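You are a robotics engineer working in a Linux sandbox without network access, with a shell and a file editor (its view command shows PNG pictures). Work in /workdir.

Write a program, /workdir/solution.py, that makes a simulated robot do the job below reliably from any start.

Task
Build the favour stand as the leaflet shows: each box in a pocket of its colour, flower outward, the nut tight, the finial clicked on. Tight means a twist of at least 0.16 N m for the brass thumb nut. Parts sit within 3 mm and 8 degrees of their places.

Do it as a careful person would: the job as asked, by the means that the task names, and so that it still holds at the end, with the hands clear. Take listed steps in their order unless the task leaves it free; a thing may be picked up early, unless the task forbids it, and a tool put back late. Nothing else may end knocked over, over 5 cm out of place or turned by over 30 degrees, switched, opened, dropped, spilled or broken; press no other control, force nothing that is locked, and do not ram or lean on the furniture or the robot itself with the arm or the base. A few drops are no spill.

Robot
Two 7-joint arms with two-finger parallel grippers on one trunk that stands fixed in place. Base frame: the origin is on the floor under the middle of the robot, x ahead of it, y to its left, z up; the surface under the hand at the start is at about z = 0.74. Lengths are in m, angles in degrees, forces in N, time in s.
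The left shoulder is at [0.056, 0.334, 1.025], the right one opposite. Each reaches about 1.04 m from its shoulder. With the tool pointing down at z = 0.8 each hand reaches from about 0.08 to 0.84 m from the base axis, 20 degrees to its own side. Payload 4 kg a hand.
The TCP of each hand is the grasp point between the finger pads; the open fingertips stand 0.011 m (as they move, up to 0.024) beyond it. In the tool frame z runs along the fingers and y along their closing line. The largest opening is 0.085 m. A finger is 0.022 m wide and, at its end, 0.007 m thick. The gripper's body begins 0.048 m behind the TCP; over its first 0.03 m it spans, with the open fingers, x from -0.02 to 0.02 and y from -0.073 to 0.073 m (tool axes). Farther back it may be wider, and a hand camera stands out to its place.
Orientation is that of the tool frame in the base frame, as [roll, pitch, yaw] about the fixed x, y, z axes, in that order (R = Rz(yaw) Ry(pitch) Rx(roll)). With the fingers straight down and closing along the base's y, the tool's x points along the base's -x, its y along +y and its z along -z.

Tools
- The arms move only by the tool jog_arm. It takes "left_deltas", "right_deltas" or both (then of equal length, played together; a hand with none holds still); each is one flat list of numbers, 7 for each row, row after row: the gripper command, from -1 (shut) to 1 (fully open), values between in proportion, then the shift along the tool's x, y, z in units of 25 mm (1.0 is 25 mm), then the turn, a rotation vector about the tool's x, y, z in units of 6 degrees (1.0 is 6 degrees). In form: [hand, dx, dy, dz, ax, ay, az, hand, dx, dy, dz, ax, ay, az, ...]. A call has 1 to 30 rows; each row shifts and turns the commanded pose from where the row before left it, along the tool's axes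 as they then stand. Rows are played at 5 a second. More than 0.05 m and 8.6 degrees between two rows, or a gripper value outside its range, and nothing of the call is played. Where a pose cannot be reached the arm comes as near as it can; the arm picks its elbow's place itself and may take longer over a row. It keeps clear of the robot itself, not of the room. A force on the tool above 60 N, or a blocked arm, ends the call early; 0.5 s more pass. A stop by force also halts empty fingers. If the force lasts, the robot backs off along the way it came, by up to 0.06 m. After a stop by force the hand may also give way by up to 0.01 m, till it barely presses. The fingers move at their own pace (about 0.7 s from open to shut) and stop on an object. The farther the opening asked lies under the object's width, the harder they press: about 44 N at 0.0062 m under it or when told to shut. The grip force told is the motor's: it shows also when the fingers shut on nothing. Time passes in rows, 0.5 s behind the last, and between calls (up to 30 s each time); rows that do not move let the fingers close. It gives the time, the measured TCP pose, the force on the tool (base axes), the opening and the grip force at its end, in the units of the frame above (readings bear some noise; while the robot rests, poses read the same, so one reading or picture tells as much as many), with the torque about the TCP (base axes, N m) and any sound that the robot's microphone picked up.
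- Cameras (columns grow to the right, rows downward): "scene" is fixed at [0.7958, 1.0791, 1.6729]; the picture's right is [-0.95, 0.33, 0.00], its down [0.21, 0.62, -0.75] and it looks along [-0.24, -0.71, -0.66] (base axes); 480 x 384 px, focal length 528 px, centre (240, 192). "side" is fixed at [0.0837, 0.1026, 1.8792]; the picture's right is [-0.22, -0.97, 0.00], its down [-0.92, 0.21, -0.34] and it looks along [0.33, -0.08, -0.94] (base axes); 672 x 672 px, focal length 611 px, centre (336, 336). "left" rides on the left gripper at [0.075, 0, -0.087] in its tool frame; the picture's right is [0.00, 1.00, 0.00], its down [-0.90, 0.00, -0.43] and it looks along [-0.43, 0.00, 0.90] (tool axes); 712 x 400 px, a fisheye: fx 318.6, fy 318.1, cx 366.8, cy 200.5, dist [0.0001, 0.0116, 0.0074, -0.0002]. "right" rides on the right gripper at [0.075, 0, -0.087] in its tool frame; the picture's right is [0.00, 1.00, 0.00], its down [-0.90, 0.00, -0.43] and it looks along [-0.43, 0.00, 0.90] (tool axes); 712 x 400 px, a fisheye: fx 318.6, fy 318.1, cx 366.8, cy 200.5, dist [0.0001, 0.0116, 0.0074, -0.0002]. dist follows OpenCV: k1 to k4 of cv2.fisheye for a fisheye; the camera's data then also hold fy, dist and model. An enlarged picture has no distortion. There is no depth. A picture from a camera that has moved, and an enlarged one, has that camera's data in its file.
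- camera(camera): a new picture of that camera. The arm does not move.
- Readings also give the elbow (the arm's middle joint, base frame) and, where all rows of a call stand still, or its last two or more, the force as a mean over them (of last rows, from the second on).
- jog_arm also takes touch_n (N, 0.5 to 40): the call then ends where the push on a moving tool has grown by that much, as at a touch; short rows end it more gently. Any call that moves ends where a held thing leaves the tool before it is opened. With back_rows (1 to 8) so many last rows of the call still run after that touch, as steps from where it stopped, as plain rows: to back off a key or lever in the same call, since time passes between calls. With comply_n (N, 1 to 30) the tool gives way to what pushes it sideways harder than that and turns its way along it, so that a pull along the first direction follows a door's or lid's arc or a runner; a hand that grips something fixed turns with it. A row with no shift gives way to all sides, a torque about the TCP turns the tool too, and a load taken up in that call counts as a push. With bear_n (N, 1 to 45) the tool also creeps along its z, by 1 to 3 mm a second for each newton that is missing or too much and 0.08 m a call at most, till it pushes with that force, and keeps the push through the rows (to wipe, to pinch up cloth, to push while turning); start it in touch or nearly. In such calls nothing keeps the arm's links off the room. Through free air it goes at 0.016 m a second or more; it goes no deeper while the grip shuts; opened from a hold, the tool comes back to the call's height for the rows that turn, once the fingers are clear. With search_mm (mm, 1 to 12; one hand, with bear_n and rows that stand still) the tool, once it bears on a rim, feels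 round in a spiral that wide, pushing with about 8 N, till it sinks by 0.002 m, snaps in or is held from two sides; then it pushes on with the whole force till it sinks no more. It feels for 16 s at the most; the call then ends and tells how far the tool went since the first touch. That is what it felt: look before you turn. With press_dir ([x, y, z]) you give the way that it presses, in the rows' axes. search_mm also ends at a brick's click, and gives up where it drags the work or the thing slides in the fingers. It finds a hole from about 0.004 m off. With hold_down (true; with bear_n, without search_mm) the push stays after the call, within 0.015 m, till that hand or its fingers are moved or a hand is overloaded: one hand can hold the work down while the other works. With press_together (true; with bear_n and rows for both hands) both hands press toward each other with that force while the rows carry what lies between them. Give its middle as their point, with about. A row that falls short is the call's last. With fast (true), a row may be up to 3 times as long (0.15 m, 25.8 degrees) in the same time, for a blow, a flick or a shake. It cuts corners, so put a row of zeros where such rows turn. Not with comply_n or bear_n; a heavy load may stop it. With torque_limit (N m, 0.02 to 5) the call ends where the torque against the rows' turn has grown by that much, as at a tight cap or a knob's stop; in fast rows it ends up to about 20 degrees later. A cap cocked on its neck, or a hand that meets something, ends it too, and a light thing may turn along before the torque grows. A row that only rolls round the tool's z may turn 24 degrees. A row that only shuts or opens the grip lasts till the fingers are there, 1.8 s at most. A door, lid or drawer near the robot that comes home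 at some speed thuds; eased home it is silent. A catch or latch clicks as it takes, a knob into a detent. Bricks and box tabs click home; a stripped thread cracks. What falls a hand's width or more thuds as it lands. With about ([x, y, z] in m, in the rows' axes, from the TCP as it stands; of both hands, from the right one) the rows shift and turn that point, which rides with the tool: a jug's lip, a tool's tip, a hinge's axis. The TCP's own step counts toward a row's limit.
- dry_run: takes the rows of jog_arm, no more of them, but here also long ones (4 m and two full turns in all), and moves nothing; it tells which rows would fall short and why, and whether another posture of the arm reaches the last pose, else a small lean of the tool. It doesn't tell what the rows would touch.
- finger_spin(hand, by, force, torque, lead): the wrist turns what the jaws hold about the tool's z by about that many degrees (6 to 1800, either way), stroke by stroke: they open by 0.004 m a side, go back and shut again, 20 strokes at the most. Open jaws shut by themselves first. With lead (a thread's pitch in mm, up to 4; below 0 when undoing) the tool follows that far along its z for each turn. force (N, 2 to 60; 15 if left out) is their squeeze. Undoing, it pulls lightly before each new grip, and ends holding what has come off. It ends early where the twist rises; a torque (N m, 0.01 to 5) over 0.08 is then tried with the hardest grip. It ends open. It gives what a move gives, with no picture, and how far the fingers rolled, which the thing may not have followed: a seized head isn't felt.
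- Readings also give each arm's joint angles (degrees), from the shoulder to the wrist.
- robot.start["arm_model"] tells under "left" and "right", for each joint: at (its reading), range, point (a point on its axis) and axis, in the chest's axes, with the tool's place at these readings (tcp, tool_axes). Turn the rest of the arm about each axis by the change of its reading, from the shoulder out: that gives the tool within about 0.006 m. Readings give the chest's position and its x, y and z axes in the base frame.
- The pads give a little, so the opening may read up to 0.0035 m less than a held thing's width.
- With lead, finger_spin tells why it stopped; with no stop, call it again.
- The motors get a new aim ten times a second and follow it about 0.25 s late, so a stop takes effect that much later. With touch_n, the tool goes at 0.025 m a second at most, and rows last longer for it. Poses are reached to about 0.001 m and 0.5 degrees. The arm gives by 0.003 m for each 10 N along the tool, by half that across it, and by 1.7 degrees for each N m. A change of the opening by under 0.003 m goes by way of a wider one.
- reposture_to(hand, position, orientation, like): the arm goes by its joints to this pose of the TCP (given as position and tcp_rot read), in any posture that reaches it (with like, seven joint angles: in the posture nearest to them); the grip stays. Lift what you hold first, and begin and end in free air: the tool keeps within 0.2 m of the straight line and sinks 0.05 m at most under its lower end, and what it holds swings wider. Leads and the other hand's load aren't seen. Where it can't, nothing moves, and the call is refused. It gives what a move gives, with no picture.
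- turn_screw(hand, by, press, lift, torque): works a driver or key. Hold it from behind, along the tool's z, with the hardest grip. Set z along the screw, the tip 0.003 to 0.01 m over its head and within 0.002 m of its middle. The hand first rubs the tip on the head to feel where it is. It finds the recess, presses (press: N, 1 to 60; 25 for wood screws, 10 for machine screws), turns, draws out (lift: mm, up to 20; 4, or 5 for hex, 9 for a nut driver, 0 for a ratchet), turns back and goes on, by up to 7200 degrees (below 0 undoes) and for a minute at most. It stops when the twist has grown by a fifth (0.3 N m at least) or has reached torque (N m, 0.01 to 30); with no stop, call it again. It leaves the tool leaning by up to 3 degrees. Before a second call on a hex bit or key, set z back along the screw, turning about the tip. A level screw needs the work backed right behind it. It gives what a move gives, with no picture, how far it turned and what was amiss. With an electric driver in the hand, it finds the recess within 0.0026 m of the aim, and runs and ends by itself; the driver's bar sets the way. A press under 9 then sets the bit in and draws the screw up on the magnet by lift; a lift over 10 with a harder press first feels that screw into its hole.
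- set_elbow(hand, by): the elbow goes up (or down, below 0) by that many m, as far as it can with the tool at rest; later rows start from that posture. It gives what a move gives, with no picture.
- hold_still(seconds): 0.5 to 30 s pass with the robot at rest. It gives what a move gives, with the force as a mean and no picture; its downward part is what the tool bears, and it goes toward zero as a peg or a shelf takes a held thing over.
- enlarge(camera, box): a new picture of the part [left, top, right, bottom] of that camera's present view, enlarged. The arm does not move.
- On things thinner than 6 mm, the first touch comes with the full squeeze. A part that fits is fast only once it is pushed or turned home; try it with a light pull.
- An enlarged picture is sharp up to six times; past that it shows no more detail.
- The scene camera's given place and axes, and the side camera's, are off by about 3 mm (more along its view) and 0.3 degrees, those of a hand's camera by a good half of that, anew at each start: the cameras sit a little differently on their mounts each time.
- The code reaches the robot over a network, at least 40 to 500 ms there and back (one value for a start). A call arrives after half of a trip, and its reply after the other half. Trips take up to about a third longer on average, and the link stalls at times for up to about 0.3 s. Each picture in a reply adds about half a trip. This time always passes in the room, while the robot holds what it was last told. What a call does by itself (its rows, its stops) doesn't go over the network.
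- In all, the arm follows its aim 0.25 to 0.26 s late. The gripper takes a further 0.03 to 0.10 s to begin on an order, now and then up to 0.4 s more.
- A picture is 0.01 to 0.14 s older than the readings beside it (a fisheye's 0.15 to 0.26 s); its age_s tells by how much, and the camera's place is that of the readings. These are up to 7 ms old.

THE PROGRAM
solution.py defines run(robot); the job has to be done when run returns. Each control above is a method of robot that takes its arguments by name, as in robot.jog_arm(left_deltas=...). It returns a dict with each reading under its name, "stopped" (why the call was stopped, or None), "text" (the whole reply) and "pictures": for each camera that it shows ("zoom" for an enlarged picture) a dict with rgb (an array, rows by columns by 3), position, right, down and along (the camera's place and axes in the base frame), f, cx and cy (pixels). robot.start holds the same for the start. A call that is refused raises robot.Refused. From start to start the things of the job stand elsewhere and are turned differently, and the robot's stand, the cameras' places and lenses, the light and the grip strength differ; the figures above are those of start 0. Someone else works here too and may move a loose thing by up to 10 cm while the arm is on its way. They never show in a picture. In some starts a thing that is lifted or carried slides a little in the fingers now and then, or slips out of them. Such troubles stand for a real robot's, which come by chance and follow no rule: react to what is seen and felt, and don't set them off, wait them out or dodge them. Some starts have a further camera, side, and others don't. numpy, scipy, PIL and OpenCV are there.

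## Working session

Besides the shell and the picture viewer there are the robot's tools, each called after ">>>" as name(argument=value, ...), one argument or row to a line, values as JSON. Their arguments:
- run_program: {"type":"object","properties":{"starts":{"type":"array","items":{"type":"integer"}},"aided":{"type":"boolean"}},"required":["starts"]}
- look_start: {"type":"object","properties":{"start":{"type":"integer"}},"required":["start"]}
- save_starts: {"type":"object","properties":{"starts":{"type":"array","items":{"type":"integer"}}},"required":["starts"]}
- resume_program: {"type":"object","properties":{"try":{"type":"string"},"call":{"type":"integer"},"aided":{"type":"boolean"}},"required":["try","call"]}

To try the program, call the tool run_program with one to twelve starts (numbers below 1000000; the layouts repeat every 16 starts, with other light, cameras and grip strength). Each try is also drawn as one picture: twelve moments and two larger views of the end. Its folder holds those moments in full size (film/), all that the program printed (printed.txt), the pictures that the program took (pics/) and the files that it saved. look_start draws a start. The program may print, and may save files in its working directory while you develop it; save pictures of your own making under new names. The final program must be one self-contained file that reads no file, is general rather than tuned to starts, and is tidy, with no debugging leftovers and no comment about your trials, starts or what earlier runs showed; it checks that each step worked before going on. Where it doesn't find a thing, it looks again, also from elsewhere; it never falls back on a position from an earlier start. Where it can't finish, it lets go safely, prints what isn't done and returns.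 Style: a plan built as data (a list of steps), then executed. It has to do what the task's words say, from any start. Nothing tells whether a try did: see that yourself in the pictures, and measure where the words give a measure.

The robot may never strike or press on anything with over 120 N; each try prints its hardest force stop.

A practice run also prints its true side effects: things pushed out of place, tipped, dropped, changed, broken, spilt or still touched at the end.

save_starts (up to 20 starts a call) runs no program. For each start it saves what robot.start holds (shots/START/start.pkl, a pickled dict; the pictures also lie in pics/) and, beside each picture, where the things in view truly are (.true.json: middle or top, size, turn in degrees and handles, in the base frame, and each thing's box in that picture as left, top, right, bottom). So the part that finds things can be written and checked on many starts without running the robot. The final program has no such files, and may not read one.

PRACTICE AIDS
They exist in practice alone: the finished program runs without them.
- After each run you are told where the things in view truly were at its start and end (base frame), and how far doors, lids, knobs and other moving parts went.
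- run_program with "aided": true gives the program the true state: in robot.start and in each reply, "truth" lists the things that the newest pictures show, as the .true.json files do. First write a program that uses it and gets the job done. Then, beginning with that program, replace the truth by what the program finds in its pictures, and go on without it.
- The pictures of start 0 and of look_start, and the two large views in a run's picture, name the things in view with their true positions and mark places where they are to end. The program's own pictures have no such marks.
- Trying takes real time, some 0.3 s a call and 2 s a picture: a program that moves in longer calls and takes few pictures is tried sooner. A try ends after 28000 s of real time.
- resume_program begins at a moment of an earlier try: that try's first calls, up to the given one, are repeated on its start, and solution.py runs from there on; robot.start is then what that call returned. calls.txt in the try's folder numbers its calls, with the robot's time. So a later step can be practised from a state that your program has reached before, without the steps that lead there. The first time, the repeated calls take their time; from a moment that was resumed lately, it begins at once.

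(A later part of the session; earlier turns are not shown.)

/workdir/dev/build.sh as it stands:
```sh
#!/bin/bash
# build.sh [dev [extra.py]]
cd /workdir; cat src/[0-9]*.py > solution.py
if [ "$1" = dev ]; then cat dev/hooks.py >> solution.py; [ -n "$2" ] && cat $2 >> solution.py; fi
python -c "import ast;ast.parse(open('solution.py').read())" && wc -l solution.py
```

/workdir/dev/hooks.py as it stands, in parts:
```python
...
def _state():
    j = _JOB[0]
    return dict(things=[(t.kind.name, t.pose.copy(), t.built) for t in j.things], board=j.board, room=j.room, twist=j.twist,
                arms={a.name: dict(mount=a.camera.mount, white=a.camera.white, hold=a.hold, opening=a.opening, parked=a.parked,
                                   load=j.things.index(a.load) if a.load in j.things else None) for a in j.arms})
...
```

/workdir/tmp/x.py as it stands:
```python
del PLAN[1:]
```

>>> run_program(
  starts=[0,1,2,3],
  aided=true,
)

```text
start 0: the program ran to its end; ended at 8 s after 2 calls; force stops 0; side effects: none; picture: runs/011_start0/film.png
truly, at the start (base frame, m): favour stand base middle [0.602, -0.021, 0.838], turned 88.0 degrees; upper tier middle [0.56, -0.28, 0.761], turned -90.0 degrees; long pillar middle [0.766, -0.37, 0.777], turned -177.0 degrees; short collar middle [0.354, -0.361, 0.768], turned -151.0 degrees; small blue favour box middle [0.501, 0.352, 0.771], turned 40.0 degrees; small mint favour box middle [0.326, 0.378, 0.769], turned 69.0 degrees; small blue favour box middle [0.496, 0.456, 0.767], turned 71.0 degrees; small mint favour box middle [0.496, 0.198, 0.771], turned 66.0 degrees; small blue favour box middle [0.346, 0.279, 0.771], turned -34.0 degrees; small mint favour box middle [0.426, 0.459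, 0.767], turned -123.0 degrees; small blue favour box middle [0.745, 0.276, 0.763], turned -27.0 degrees; small mint favour box middle [0.621, 0.486, 0.763], turned -6.0 degrees; small pink favour box middle [0.337, 0.143, 0.771], turned 140.0 degrees; small pink favour box middle [0.419, 0.054, 0.771], turned 46.0 degrees; small pink favour box middle [0.312, -0.195, 0.767], turned -80.0 degrees; small pink favour box middle [0.584, -0.531, 0.763], turned -135.0 degrees
truly, at the end (base frame, m): favour stand base middle [0.602, -0.021, 0.838], turned 88.0 degrees; upper tier middle [0.56, -0.28, 0.761], turned -90.0 degrees; long pillar middle [0.766, -0.37, 0.777], turned -177.0 degrees; short collar middle [0.354, -0.361, 0.768], turned -151.0 degrees; small blue favour box middle [0.501, 0.352, 0.771], turned 40.0 degrees; small mint favour box middle [0.326, 0.378, 0.769], turned 69.0 degrees; small blue favour box middle [0.496, 0.456, 0.767], turned 71.0 degrees; small mint favour box middle [0.496, 0.198, 0.771], turned 66.0 degrees; small blue favour box middle [0.346, 0.279, 0.771], turned -34.0 degrees; small mint favour box middle [0.426, 0.459, 0.767], turned -123.0 degrees; small blue favour box middle [0.745, 0.276, 0.763], turned -27.0 degrees; small mint favour box middle [0.621, 0.486, 0.763], turned -6.0 degrees; small pink favour box middle [0.337, 0.143, 0.771], turned 140.0 degrees; small pink favour box middle [0.419, 0.054, 0.771], turned 46.0 degrees; small pink favour box middle [0.312, -0.195, 0.767], turned -80.0 degrees; small pink favour box middle [0.584, -0.531, 0.763], turned -135.0 degrees
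CRASH .call("camera", camera=self.name)["pictures"][self.name])
           ~~~~~~~~~^^^^^^^^^^^^^^^^^^^^^^^^^^^^^^^^^^^^^^^^^^^^^^^^^^^^^^^^^^^^^^^^^^^
  File "solution.py", line 1870, in _view2
    _pk.dump(z, open(f'z{_N[0]:03d}.pkl', 'wb')); _N[0] += 1
    ~~~~~~~~^^^^^^^^^^^^^^^^^^^^^^^^^^^^^^^^^^^^
_pickle.PicklingError: Can't pickle <class '<run_path>.Solid'>: import of module '<run_path>' failed

start 1: the program ran to its end; ended at 10 s after 2 calls; force stops 0; side effects: none; picture: runs/011_start1/film.png
truly, at the start (base frame, m): favour stand base middle [0.415, -0.06, 0.838], turned -90.0 degrees; upper tier middle [0.56, -0.313, 0.761], turned -91.0 degrees; long pillar middle [0.494, -0.587, 0.777], turned 124.0 degrees; short collar middle [0.217, -0.457, 0.764], turned 98.0 degrees; small blue favour box middle [0.628, 0.208, 0.763], turned -88.0 degrees; small mint favour box middle [0.414, 0.192, 0.771], turned -26.0 degrees; small blue favour box middle [0.224, 0.345, 0.769], turned 32.0 degrees; small mint favour box middle [0.412, 0.251, 0.771], turned 10.0 degrees; small blue favour box middle [0.562, 0.284, 0.77], turned 138.0 degrees; small mint favour box middle [0.272, 0.204, 0.771], turned -44.0 degrees; small blue favour box middle [0.359, 0.319, 0.771], turned -159.0 degrees; small mint favour box middle [0.218, 0.087, 0.767], turned 87.0 degrees; small pink favour box middle [0.395, 0.419, 0.763], turned 49.0 degrees; small pink favour box middle [0.224, -0.358, 0.769], turned -7.0 degrees; small pink favour box middle [0.219, -0.122, 0.768], turned 121.0 degrees; small pink favour box middle [0.324, -0.282, 0.771], turned 30.0 degrees
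truly, at the end (base frame, m): favour stand base middle [0.415, -0.06, 0.838], turned -90.0 degrees; upper tier middle [0.56, -0.313, 0.761], turned -91.0 degrees; long pillar middle [0.494, -0.587, 0.777], turned 124.0 degrees; short collar middle [0.217, -0.457, 0.764], turned 98.0 degrees; small blue favour box middle [0.628, 0.208, 0.763], turned -88.0 degrees; small mint favour box middle [0.414, 0.192, 0.771], turned -26.0 degrees; small blue favour box middle [0.224, 0.345, 0.769], turned 32.0 degrees; small mint favour box middle [0.412, 0.251, 0.771], turned 10.0 degrees; small blue favour box middle [0.562, 0.284, 0.77], turned 138.0 degrees; small mint favour box middle [0.272, 0.204, 0.771], turned -44.0 degrees; small blue favour box middle [0.359, 0.319, 0.771], turned -159.0 degrees; small mint favour box middle [0.218, 0.087, 0.767], turned 87.0 degrees; small pink favour box middle [0.395, 0.419, 0.763], turned 49.0 degrees; small pink favour box middle [0.224, -0.358, 0.769], turned -7.0 degrees; small pink favour box middle [0.219, -0.122, 0.768], turned 121.0 degrees; small pink favour box middle [0.324, -0.282, 0.771], turned 30.0 degrees
CRASH .call("camera", camera=self.name)["pictures"][self.name])
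           ~~~~~~~~~^^^^^^^^^^^^^^^^^^^^^^^^^^^^^^^^^^^^^^^^^^^^^^^^^^^^^^^^^^^^^^^^^^^
  File "solution.py", line 1870, in _view2
    _pk.dump(z, open(f'z{_N[0]:03d}.pkl', 'wb')); _N[0] += 1
    ~~~~~~~~^^^^^^^^^^^^^^^^^^^^^^^^^^^^^^^^^^^^
_pickle.PicklingError: Can't pickle <class '<run_path>.Solid'>: import of module '<run_path>' failed

start 2: the program ran to its end; ended at 10 s after 2 calls; force stops 0; side effects: none; picture: runs/011_start2/film.png
truly, at the start (base frame, m): favour stand base middle [0.465, 0.04, 0.838], turned -90.0 degrees; upper tier middle [0.621, -0.242, 0.76], turned 158.0 degrees; long pillar middle [0.337, -0.329, 0.785], turned 166.0 degrees; short collar middle [0.434, -0.38, 0.768], turned -155.0 degrees; small blue favour box middle [0.426, 0.354, 0.771], turned 67.0 degrees; small mint favour box middle [0.409, 0.522, 0.763], turned 160.0 degrees; small blue favour box middle [0.596, 0.522, 0.763], turned 76.0 degrees; small mint favour box middle [0.321, 0.385, 0.771], turned -10.0 degrees; small blue favour box middle [0.563, 0.445, 0.771], turned 49.0 degrees; small mint favour box middle [0.335, 0.479, 0.771], turned -43.0 degrees; small blue favour box middle [0.529, 0.298, 0.771], turned 91.0 degrees; small mint favour box middle [0.264, 0.275, 0.768], turned 130.0 degrees; small pink favour box middle [0.275, -0.01, 0.769], turned 154.0 degrees; small pink favour box middle [0.647, -0.079, 0.763], turned -2.0 degrees; small pink favour box middle [0.497, -0.462, 0.763], turned 146.0 degrees; small pink favour box middle [0.351, -0.169, 0.771], turned -68.0 degrees
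truly, at the end (base frame, m): favour stand base middle [0.465, 0.04, 0.838], turned -90.0 degrees; upper tier middle [0.621, -0.242, 0.76], turned 158.0 degrees; long pillar middle [0.337, -0.329, 0.785], turned 166.0 degrees; short collar middle [0.434, -0.38, 0.768], turned -155.0 degrees; small blue favour box middle [0.426, 0.354, 0.771], turned 67.0 degrees; small mint favour box middle [0.409, 0.522, 0.763], turned 160.0 degrees; small blue favour box middle [0.596, 0.522, 0.763], turned 76.0 degrees; small mint favour box middle [0.321, 0.385, 0.771], turned -10.0 degrees; small blue favour box middle [0.563, 0.445, 0.771], turned 49.0 degrees; small mint favour box middle [0.335, 0.479, 0.771], turned -43.0 degrees; small blue favour box middle [0.529, 0.298, 0.771], turned 91.0 degrees; small mint favour box middle [0.264, 0.275, 0.768], turned 130.0 degrees; small pink favour box middle [0.275, -0.01, 0.769], turned 154.0 degrees; small pink favour box middle [0.647, -0.079, 0.763], turned -2.0 degrees; small pink favour box middle [0.497, -0.462, 0.763], turned 146.0 degrees; small pink favour box middle [0.351, -0.169, 0.771], turned -68.0 degrees
CRASH .call("camera", camera=self.name)["pictures"][self.name])
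           ~~~~~~~~~^^^^^^^^^^^^^^^^^^^^^^^^^^^^^^^^^^^^^^^^^^^^^^^^^^^^^^^^^^^^^^^^^^^
  File "solution.py", line 1870, in _view2
    _pk.dump(z, open(f'z{_N[0]:03d}.pkl', 'wb')); _N[0] += 1
    ~~~~~~~~^^^^^^^^^^^^^^^^^^^^^^^^^^^^^^^^^^^^
_pickle.PicklingError: Can't pickle <class '<run_path>.Solid'>: import of module '<run_path>' failed

start 3: the program ran to its end; ended at 8 s after 2 calls; force stops 0; side effects: none; picture: runs/011_start3/film.png
truly, at the start (base frame, m): favour stand base middle [0.515, -0.06, 0.838], turned -90.0 degrees; upper tier middle [0.56, -0.33, 0.761], turned -90.0 degrees; long pillar middle [0.46, -0.491, 0.785], turned 75.0 degrees; short collar middle [0.728, -0.221, 0.76], turned 37.0 degrees; small blue favour box middle [0.654, 0.283, 0.771], turned 110.0 degrees; small mint favour box middle [0.362, 0.162, 0.771], turned 163.0 degrees; small blue favour box middle [0.515, 0.269, 0.771], turned -154.0 degrees; small mint favour box middle [0.408, 0.24, 0.771], turned -172.0 degrees; small blue favour box middle [0.307, 0.069, 0.763], turned 90.0 degrees; small mint favour box middle [0.638, 0.217, 0.771], turned -20.0 degrees; small blue favour box middle [0.583, 0.288, 0.771], turned 159.0 degrees; small mint favour box middle [0.35, 0.312, 0.771], turned -32.0 degrees; small pink favour box middle [0.347, 0.397, 0.767], turned -180.0 degrees; small pink favour box middle [0.342, -0.18, 0.771], turned -154.0 degrees; small pink favour box middle [0.51, -0.58, 0.763], turned 133.0 degrees; small pink favour box middle [0.438, -0.398, 0.771], turned -97.0 degrees
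truly, at the end (base frame, m): favour stand base middle [0.515, -0.06, 0.838], turned -90.0 degrees; upper tier middle [0.56, -0.33, 0.761], turned -90.0 degrees; long pillar middle [0.46, -0.491, 0.785], turned 75.0 degrees; short collar middle [0.728, -0.221, 0.76], turned 37.0 degrees; small blue favour box middle [0.654, 0.283, 0.771], turned 110.0 degrees; small mint favour box middle [0.362, 0.162, 0.771], turned 163.0 degrees; small blue favour box middle [0.515, 0.269, 0.771], turned -154.0 degrees; small mint favour box middle [0.408, 0.24, 0.771], turned -172.0 degrees; small blue favour box middle [0.307, 0.069, 0.763], turned 90.0 degrees; small mint favour box middle [0.638, 0.217, 0.771], turned -20.0 degrees; small blue favour box middle [0.583, 0.288, 0.771], turned 159.0 degrees; small mint favour box middle [0.35, 0.312, 0.771], turned -32.0 degrees; small pink favour box middle [0.347, 0.397, 0.767], turned -180.0 degrees; small pink favour box middle [0.342, -0.18, 0.771], turned -154.0 degrees; small pink favour box middle [0.51, -0.58, 0.763], turned 133.0 degrees; small pink favour box middle [0.438, -0.398, 0.771], turned -97.0 degrees
CRASH .call("camera", camera=self.name)["pictures"][self.name])
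           ~~~~~~~~~^^^^^^^^^^^^^^^^^^^^^^^^^^^^^^^^^^^^^^^^^^^^^^^^^^^^^^^^^^^^^^^^^^^
  File "solution.py", line 1870, in _view2
    _pk.dump(z, open(f'z{_N[0]:03d}.pkl', 'wb')); _N[0] += 1
    ~~~~~~~~^^^^^^^^^^^^^^^^^^^^^^^^^^^^^^^^^^^^
_pickle.PicklingError: Can't pickle <class '<run_path>.Solid'>: import of module '<run_path>' failed
```

```bash
cd /workdir; sed -i 's/board=j.board, room=j.room,/board=j.board, room=[s.corners for s in j.room],/' dev/hooks.py; dev/build.sh dev tmp/x.py; rm -rf runs/011*
```

```text
1908 solution.py
```

>>> run_program(
  starts=[0,2],
  aided=true,
)

```text
start 0: the program ran to its end; ended at 196 s after 66 calls; force stops 0; side effects: none; picture: runs/012_start0/film.png
truly, at the start (base frame, m): favour stand base middle [0.602, -0.021, 0.838], turned 88.0 degrees; upper tier middle [0.56, -0.28, 0.761], turned -90.0 degrees; long pillar middle [0.766, -0.37, 0.777], turned -177.0 degrees; short collar middle [0.354, -0.361, 0.768], turned -151.0 degrees; small blue favour box middle [0.501, 0.352, 0.771], turned 40.0 degrees; small mint favour box middle [0.326, 0.378, 0.769], turned 69.0 degrees; small blue favour box middle [0.496, 0.456, 0.767], turned 71.0 degrees; small mint favour box middle [0.496, 0.198, 0.771], turned 66.0 degrees; small blue favour box middle [0.346, 0.279, 0.771], turned -34.0 degrees; small mint favour box middle [0.426, 0.459, 0.767], turned -123.0 degrees; small blue favour box middle [0.745, 0.276, 0.763], turned -27.0 degrees; small mint favour box middle [0.621, 0.486, 0.763], turned -6.0 degrees; small pink favour box middle [0.337, 0.143, 0.771], turned 140.0 degrees; small pink favour box middle [0.419, 0.054, 0.771], turned 46.0 degrees; small pink favour box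 middle [0.312, -0.195, 0.767], turned -80.0 degrees; small pink favour box middle [0.584, -0.531, 0.763], turned -135.0 degrees
truly, at the end (base frame, m): favour stand base middle [0.602, -0.021, 0.838], turned 88.0 degrees; upper tier middle [0.56, -0.28, 0.761], turned -90.0 degrees; long pillar middle [0.766, -0.37, 0.777], turned -177.0 degrees; short collar middle [0.354, -0.361, 0.768], turned -151.0 degrees; small blue favour box middle [0.501, 0.352, 0.771], turned 40.0 degrees; small mint favour box middle [0.326, 0.378, 0.769], turned 69.0 degrees; small blue favour box middle [0.496, 0.456, 0.767], turned 71.0 degrees; small mint favour box middle [0.496, 0.198, 0.771], turned 66.0 degrees; small blue favour box middle [0.346, 0.279, 0.771], turned -34.0 degrees; small mint favour box middle [0.426, 0.459, 0.767], turned -123.0 degrees; small blue favour box middle [0.745, 0.276, 0.763], turned -27.0 degrees; small mint favour box middle [0.621, 0.486, 0.763], turned -6.0 degrees; small pink favour box middle [0.337, 0.143, 0.771], turned 140.0 degrees; small pink favour box middle [0.419, 0.054, 0.771], turned 46.0 degrees; small pink favour box middle [0.312, -0.195, 0.767], turned -80.0 degrees; small pink favour box middle [0.584, -0.531, 0.763], turned -135.0 degrees
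The favour stand is built.

start 2: the program ran to its end; ended at 96 s after 33 calls; force stops 0; side effects: none; picture: runs/012_start2/film.png
truly, at the start (base frame, m): favour stand base middle [0.465, 0.04, 0.838], turned -90.0 degrees; upper tier middle [0.621, -0.242, 0.76], turned 158.0 degrees; long pillar middle [0.337, -0.329, 0.785], turned 166.0 degrees; short collar middle [0.434, -0.38, 0.768], turned -155.0 degrees; small blue favour box middle [0.426, 0.354, 0.771], turned 67.0 degrees; small mint favour box middle [0.409, 0.522, 0.763], turned 160.0 degrees; small blue favour box middle [0.596, 0.522, 0.763], turned 76.0 degrees; small mint favour box middle [0.321, 0.385, 0.771], turned -10.0 degrees; small blue favour box middle [0.563, 0.445, 0.771], turned 49.0 degrees; small mint favour box middle [0.335, 0.479, 0.771], turned -43.0 degrees; small blue favour box middle [0.529, 0.298, 0.771], turned 91.0 degrees; small mint favour box middle [0.264, 0.275, 0.768], turned 130.0 degrees; small pink favour box middle [0.275, -0.01, 0.769], turned 154.0 degrees; small pink favour box middle [0.647, -0.079, 0.763], turned -2.0 degrees; small pink favour box middle [0.497, -0.462, 0.763], turned 146.0 degrees; small pink favour box middle [0.351, -0.169, 0.771], turned -68.0 degrees
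truly, at the end (base frame, m): favour stand base middle [0.465, 0.04, 0.838], turned -90.0 degrees; upper tier middle [0.621, -0.242, 0.76], turned 158.0 degrees; long pillar middle [0.337, -0.329, 0.785], turned 166.0 degrees; short collar middle [0.434, -0.38, 0.768], turned -155.0 degrees; small blue favour box middle [0.426, 0.354, 0.771], turned 67.0 degrees; small mint favour box middle [0.409, 0.522, 0.763], turned 160.0 degrees; small blue favour box middle [0.596, 0.522, 0.763], turned 76.0 degrees; small mint favour box middle [0.321, 0.385, 0.771], turned -10.0 degrees; small blue favour box middle [0.563, 0.445, 0.771], turned 49.0 degrees; small mint favour box middle [0.335, 0.479, 0.771], turned -43.0 degrees; small blue favour box middle [0.529, 0.298, 0.771], turned 91.0 degrees; small mint favour box middle [0.264, 0.275, 0.768], turned 130.0 degrees; small pink favour box middle [0.275, -0.01, 0.769], turned 154.0 degrees; small pink favour box middle [0.647, -0.079, 0.763], turned -2.0 degrees; small pink favour box middle [0.497, -0.462, 0.763], turned 146.0 degrees; small pink favour box middle [0.351, -0.169, 0.771], turned -68.0 degrees
The favour stand is built.
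```

```bash
cd /workdir; cut -c1-260 runs/012_start2/log.txt; grep -E "FOUND|END" runs/012_start0/log.txt
```

```text
0    pic 0 __init__/__init__
0    pic 1 __init__/__init__
10    . 1 repo l   [0.3598, 0.3597, 1.0706] [-0.2, -0.3, 0.6] 1 [-8, -18, 1, 121, -4, 52, 11] F [0.1, -0.2, -1.4] Tz -0.01 w 0.0851 0.1  
10    pic 2 survey/first_look
17    . 3 repo r   [0.3599, -0.3597, 1.0699] [-0.1, 0.3, -0.1] 0 [-10, -18, 0, 122, -5, 52, 13] F [0.0, 0.3, 0.0] Tz -0.02 w 0.0852 0.0  
17    pic 3 survey/first_look
20    . 5 repo l   [0.5441, 0.4404, 1.0495] [0.1, 0.4, -0.5] 0 [-16, 12, 0, 94, -7, 53, 20] F [-1.2, 0.6, 0.2] Tz -0.01 w 0.0851 0.1  
20    pic 4 sweep/snapshot
28    . 7 repo l   [0.4838, 0.1704, 1.0698] [-0.2, 0.4, -0.2] 12 [27, -1, -12, 125, 67, 32, -92] F [0.8, 0.2, -0.1] Tz 0.02 w 0.0851 0.0  
28    pic 5 sweep/snapshot
32    . 9 repo l   [0.4139, 0.1799, 1.0501] [-0.1, -0.1, 0.1] 7 [21, 2, -7, 105, 8, 59, -31] F [0.4, 0.4, -0.7] Tz -0.02 w 0.0851 0.1  
32    pic 6 sweep/snapshot
36    . 11 repo l   [0.3601, 0.3603, 1.0697] [0.1, 0.3, -0.3] 0 [-9, -18, 1, 122, -5, 52, 12] F [0.3, -0.1, 0.6] Tz 0.0 w 0.0851 0.1  
36    pic 7 sweep/snapshot
39    . 13 repo r   [0.5441, -0.3596, 1.0497] [0.1, 0.4, -0.3] 2 [-7, 11, -2, 96, -1, 52, 5] F [0.0, 0.0, -0.8] Tz -0.03 w 0.0852 0.0  
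39    pic 8 sweep/snapshot
46    . 15 repo r   [0.4837, -0.0901, 1.0698] [-0.3, -0.1, -0.2] 2 [50, 5, -2, 117, 65, 41, -98] F [-0.6, 1.0, -0.6] Tz -0.01 w 0.0852 0.1  
46    pic 9 sweep/snapshot
50    . 17 repo r   [0.4139, -0.0997, 1.0497] [-0.1, 0.3, -0.3] 3 [36, 7, -3, 99, 12, 61, -45] F [-0.1, 0.0, -0.2] Tz -0.01 w 0.0852 0.0  
50    pic 10 sweep/snapshot
54    . 19 repo r   [0.3598, -0.3601, 1.0705] [-0.2, -0.1, 0.5] 0 [-9, -18, 0, 122, -5, 52, 12] F [-0.2, 0.0, 0.3] Tz 0.01 w 0.0852 0.1  
54    pic 11 sweep/snapshot
54    fit base 1 [0, 2, 1, 3, 4, 5, 6, 7, 8, 9, 10, 11] d [-0.54, 0.14, 2.31] [-0.0, -0.0, 0.1] sup 0.85 1258
61    . 21 repo r   [0.4494, 0.0272, 1.0196] [0.2, 0.2, 0.1] 2 [40, 27, -2, 74, 1, 72, 78] F [0.6, 0.2, 0.5] Tz 0.0 w 0.0852 0.0  
61    pic 12 circle_stand/snapshot
67    . 23 repo r   [0.4493, 0.0269, 1.0195] [0.1, -0.1, -0.0] 1 [43, 27, 1, 74, 0, 72, 0] F [-0.3, 0.6, -0.7] Tz 0.01 w 0.0852 0.0  
67    pic 13 circle_stand/snapshot
72    . 25 repo r   [0.4493, 0.0268, 1.0194] [0.1, -0.2, -0.1] 1 [43, 27, 1, 75, 0, 72, -79] F [-0.1, -1.3, -0.5] Tz 0.0 w 0.0852 0.1  
72    pic 14 circle_stand/snapshot
78    . 27 repo r   [0.3601, -0.3601, 1.0699] [0.1, -0.1, -0.1] 1 [-9, -18, 0, 122, -4, 52, 11] F [0.7, -0.5, -0.2] Tz -0.03 w 0.0852 0.0  
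84    . 28 repo l   [0.4637, 0.0402, 1.0206] [0.2, 0.1, 0.3] 0 [35, 27, 0, 75, 0, 77, -79] F [0.4, 0.0, -0.3] Tz 0.03 w 0.0851 0.1  
84    pic 15 circle_stand/snapshot
90    . 30 repo l   [0.4639, 0.0402, 1.0205] [0.4, 0.1, 0.2] 2 [34, 27, -2, 75, 1, 77, -1] F [-0.1, -0.7, -1.9] Tz -0.01 w 0.0851 0.1  
90    pic 16 circle_stand/snapshot
95    . 32 repo l   [0.4636, 0.0402, 1.0203] [0.1, 0.1, -0.0] 0 [35, 26, 0, 76, 0, 77, 79] F [0.2, 0.2, 0.6] Tz 0.03 w 0.0851 0.0  
95    pic 17 circle_stand/snapshot
95 FOUND 17 cpu 17.5 upper tier[0.6207, -0.2417, 0.7621]t4.6y158 nut[0.2564, -0.329, 0.7502]t55.3y103 blue box[0.4254, 0.3544, 0.7711]t0.0y67 blue box[0.5285, 0.2985, 0.7711]t0.0y91 blue box[0.5953, 0.5225, 0.7631]t0.0y76 blue box[0.5627, 0.446, 0.7711]t0.0y49
95 PRINT The favour stand is built.
95 END base[0.4646, 0.0403, 0.8387]t0.0y90 upper tier[0.6207, -0.2417, 0.7621]t4.6y158 nut[0.2564, -0.329, 0.7502]t55.3y103 blue box[0.4254, 0.3544, 0.7711]t0.0y67 blue box[0.5285, 0.2985, 0.7711]t0.0y91 blue box[0.5953, 0.5225, 0.7631]t0.0y76 blue box[0.5627,
85 FOUND 16 cpu 16.0 upper tier[0.5598, -0.2794, 0.7625]t0.2y90 nut[0.5476, -0.4303, 0.7542]t0.0y80 blue box[0.3452, 0.2791, 0.771]t0.0y-34 blue box[0.5008, 0.3526, 0.771]t0.0y40 blue box[0.7446, 0.2759, 0.7629]t0.0y-26 blue box[0.4962, 0.4566, 0.767]t10.1y71 mint box[0.4264, 0.4591, 0.7679]t12.7y-123 mint box[0.3258, 0.3778, 0.7712]t15.7y68 mint box[0.6214, 0.4866, 0.7631]t0.0y-5 mint box[0.4957, 0.1975, 0.7711]t0.0y66 pink box[0.3117, -0.195, 0.767]t14.7y-81 pink box[0.3365, 0.143, 0.771]t0.0y140 pink box[0.4188, 0.054, 0.771]t0.0y46 pink box[0.5834, -0.5307, 0.7629]t0.0y-135 finial[0.4624, -0.5249, 0.7554]t0.0y91 short collar[0.3547, -0.3604, 0.768]t0.0y100
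135 FOUND 16 cpu 26.2 upper tier[0.5598, -0.2795, 0.7623]t0.2y90 nut[0.5471, -0.4304, 0.7544]t0.0y87 blue box[0.345, 0.2792, 0.771]t0.0y-34 blue box[0.7446, 0.2759, 0.7629]t0.0y-26 blue box[0.5006, 0.3525, 0.7709]t0.0y40 blue box[0.4961, 0.4567, 0.7666]t9.7y71 mint box[0.6213, 0.4866, 0.763]t0.0y-6 mint box[0.4263, 0.4592, 0.7676]t12.2y-123 mint box[0.3252, 0.3785, 0.7714]t9.5y69 mint box[0.4956, 0.1976, 0.7711]t0.0y66 pink box[0.3115, -0.1951, 0.7669]t15.1y-81 pink box[0.4187, 0.054, 0.771]t0.0y46 pink box[0.3363, 0.143, 0.771]t0.0y140 pink box[0.5832, -0.5307, 0.7629]t0.0y-134 finial[0.4623, -0.525, 0.7554]t0.0y91 short collar[0.3546, -0.3605, 0.768]t0.0y98
195 FOUND 16 cpu 32.4 upper tier[0.5598, -0.2795, 0.7622]t0.2y90 nut[0.5472, -0.4302, 0.7545]t0.0y83 blue box[0.345, 0.2792, 0.771]t0.0y-34 blue box[0.7447, 0.276, 0.7629]t0.0y-27 blue box[0.5007, 0.3526, 0.7709]t0.0y40 blue box[0.4962, 0.4568, 0.7666]t9.8y71 mint box[0.6215, 0.4866, 0.763]t0.0y-6 mint box[0.4263, 0.4593, 0.7674]t12.4y-123 mint box[0.3254, 0.3785, 0.7714]t9.2y69 mint box[0.4956, 0.1976, 0.7712]t0.0y66 pink box[0.3116, -0.195, 0.7671]t15.4y-81 pink box[0.4188, 0.054, 0.771]t0.0y46 pink box[0.3364, 0.143, 0.771]t0.0y140 pink box[0.5832, -0.5308, 0.7628]t0.0y-135 finial[0.4623, -0.525, 0.7554]t0.0y90 short collar[0.3546, -0.3605, 0.7679]t0.0y99
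195 END base[0.6019, -0.0208, 0.8386]t0.0y88 upper tier[0.5598, -0.2795, 0.7622]t0.2y90 nut[0.5472, -0.4302, 0.7545]t0.0y83 blue box[0.345, 0.2792, 0.771]t0.0y-34 blue box[0.7447, 0.276, 0.7629]t0.0y-27 blue box[0.5007, 0.3526, 0.7709]t0.0y40 blue box[0.4962, 0.4568, 0.7666]t9.8y71 mint box[0.6215, 0.4866, 0.763]t0.0y-6 mint box[0.4263, 0.4593, 0.7674]t12.4y-123 mint box[0.3254, 0.3785, 0.7714]t9.2y69 mint box[0.4956, 0.1976, 0.7712]t0.0y66 pink box[0.3116, -0.195, 0.7671]t15.4y-81 pink box[0.4188, 0.054, 0.771]t0.0y46 pink box[0.3364, 0.143, 0.771]t0.0y140 pink box[0.5832, -0.5308, 0.7628]t0.0y-135 finial[0.4623, -0.525, 0.7554]t0.0y90 short collar[0.3546, -0.3605, 0.7679]t0.0y99
```

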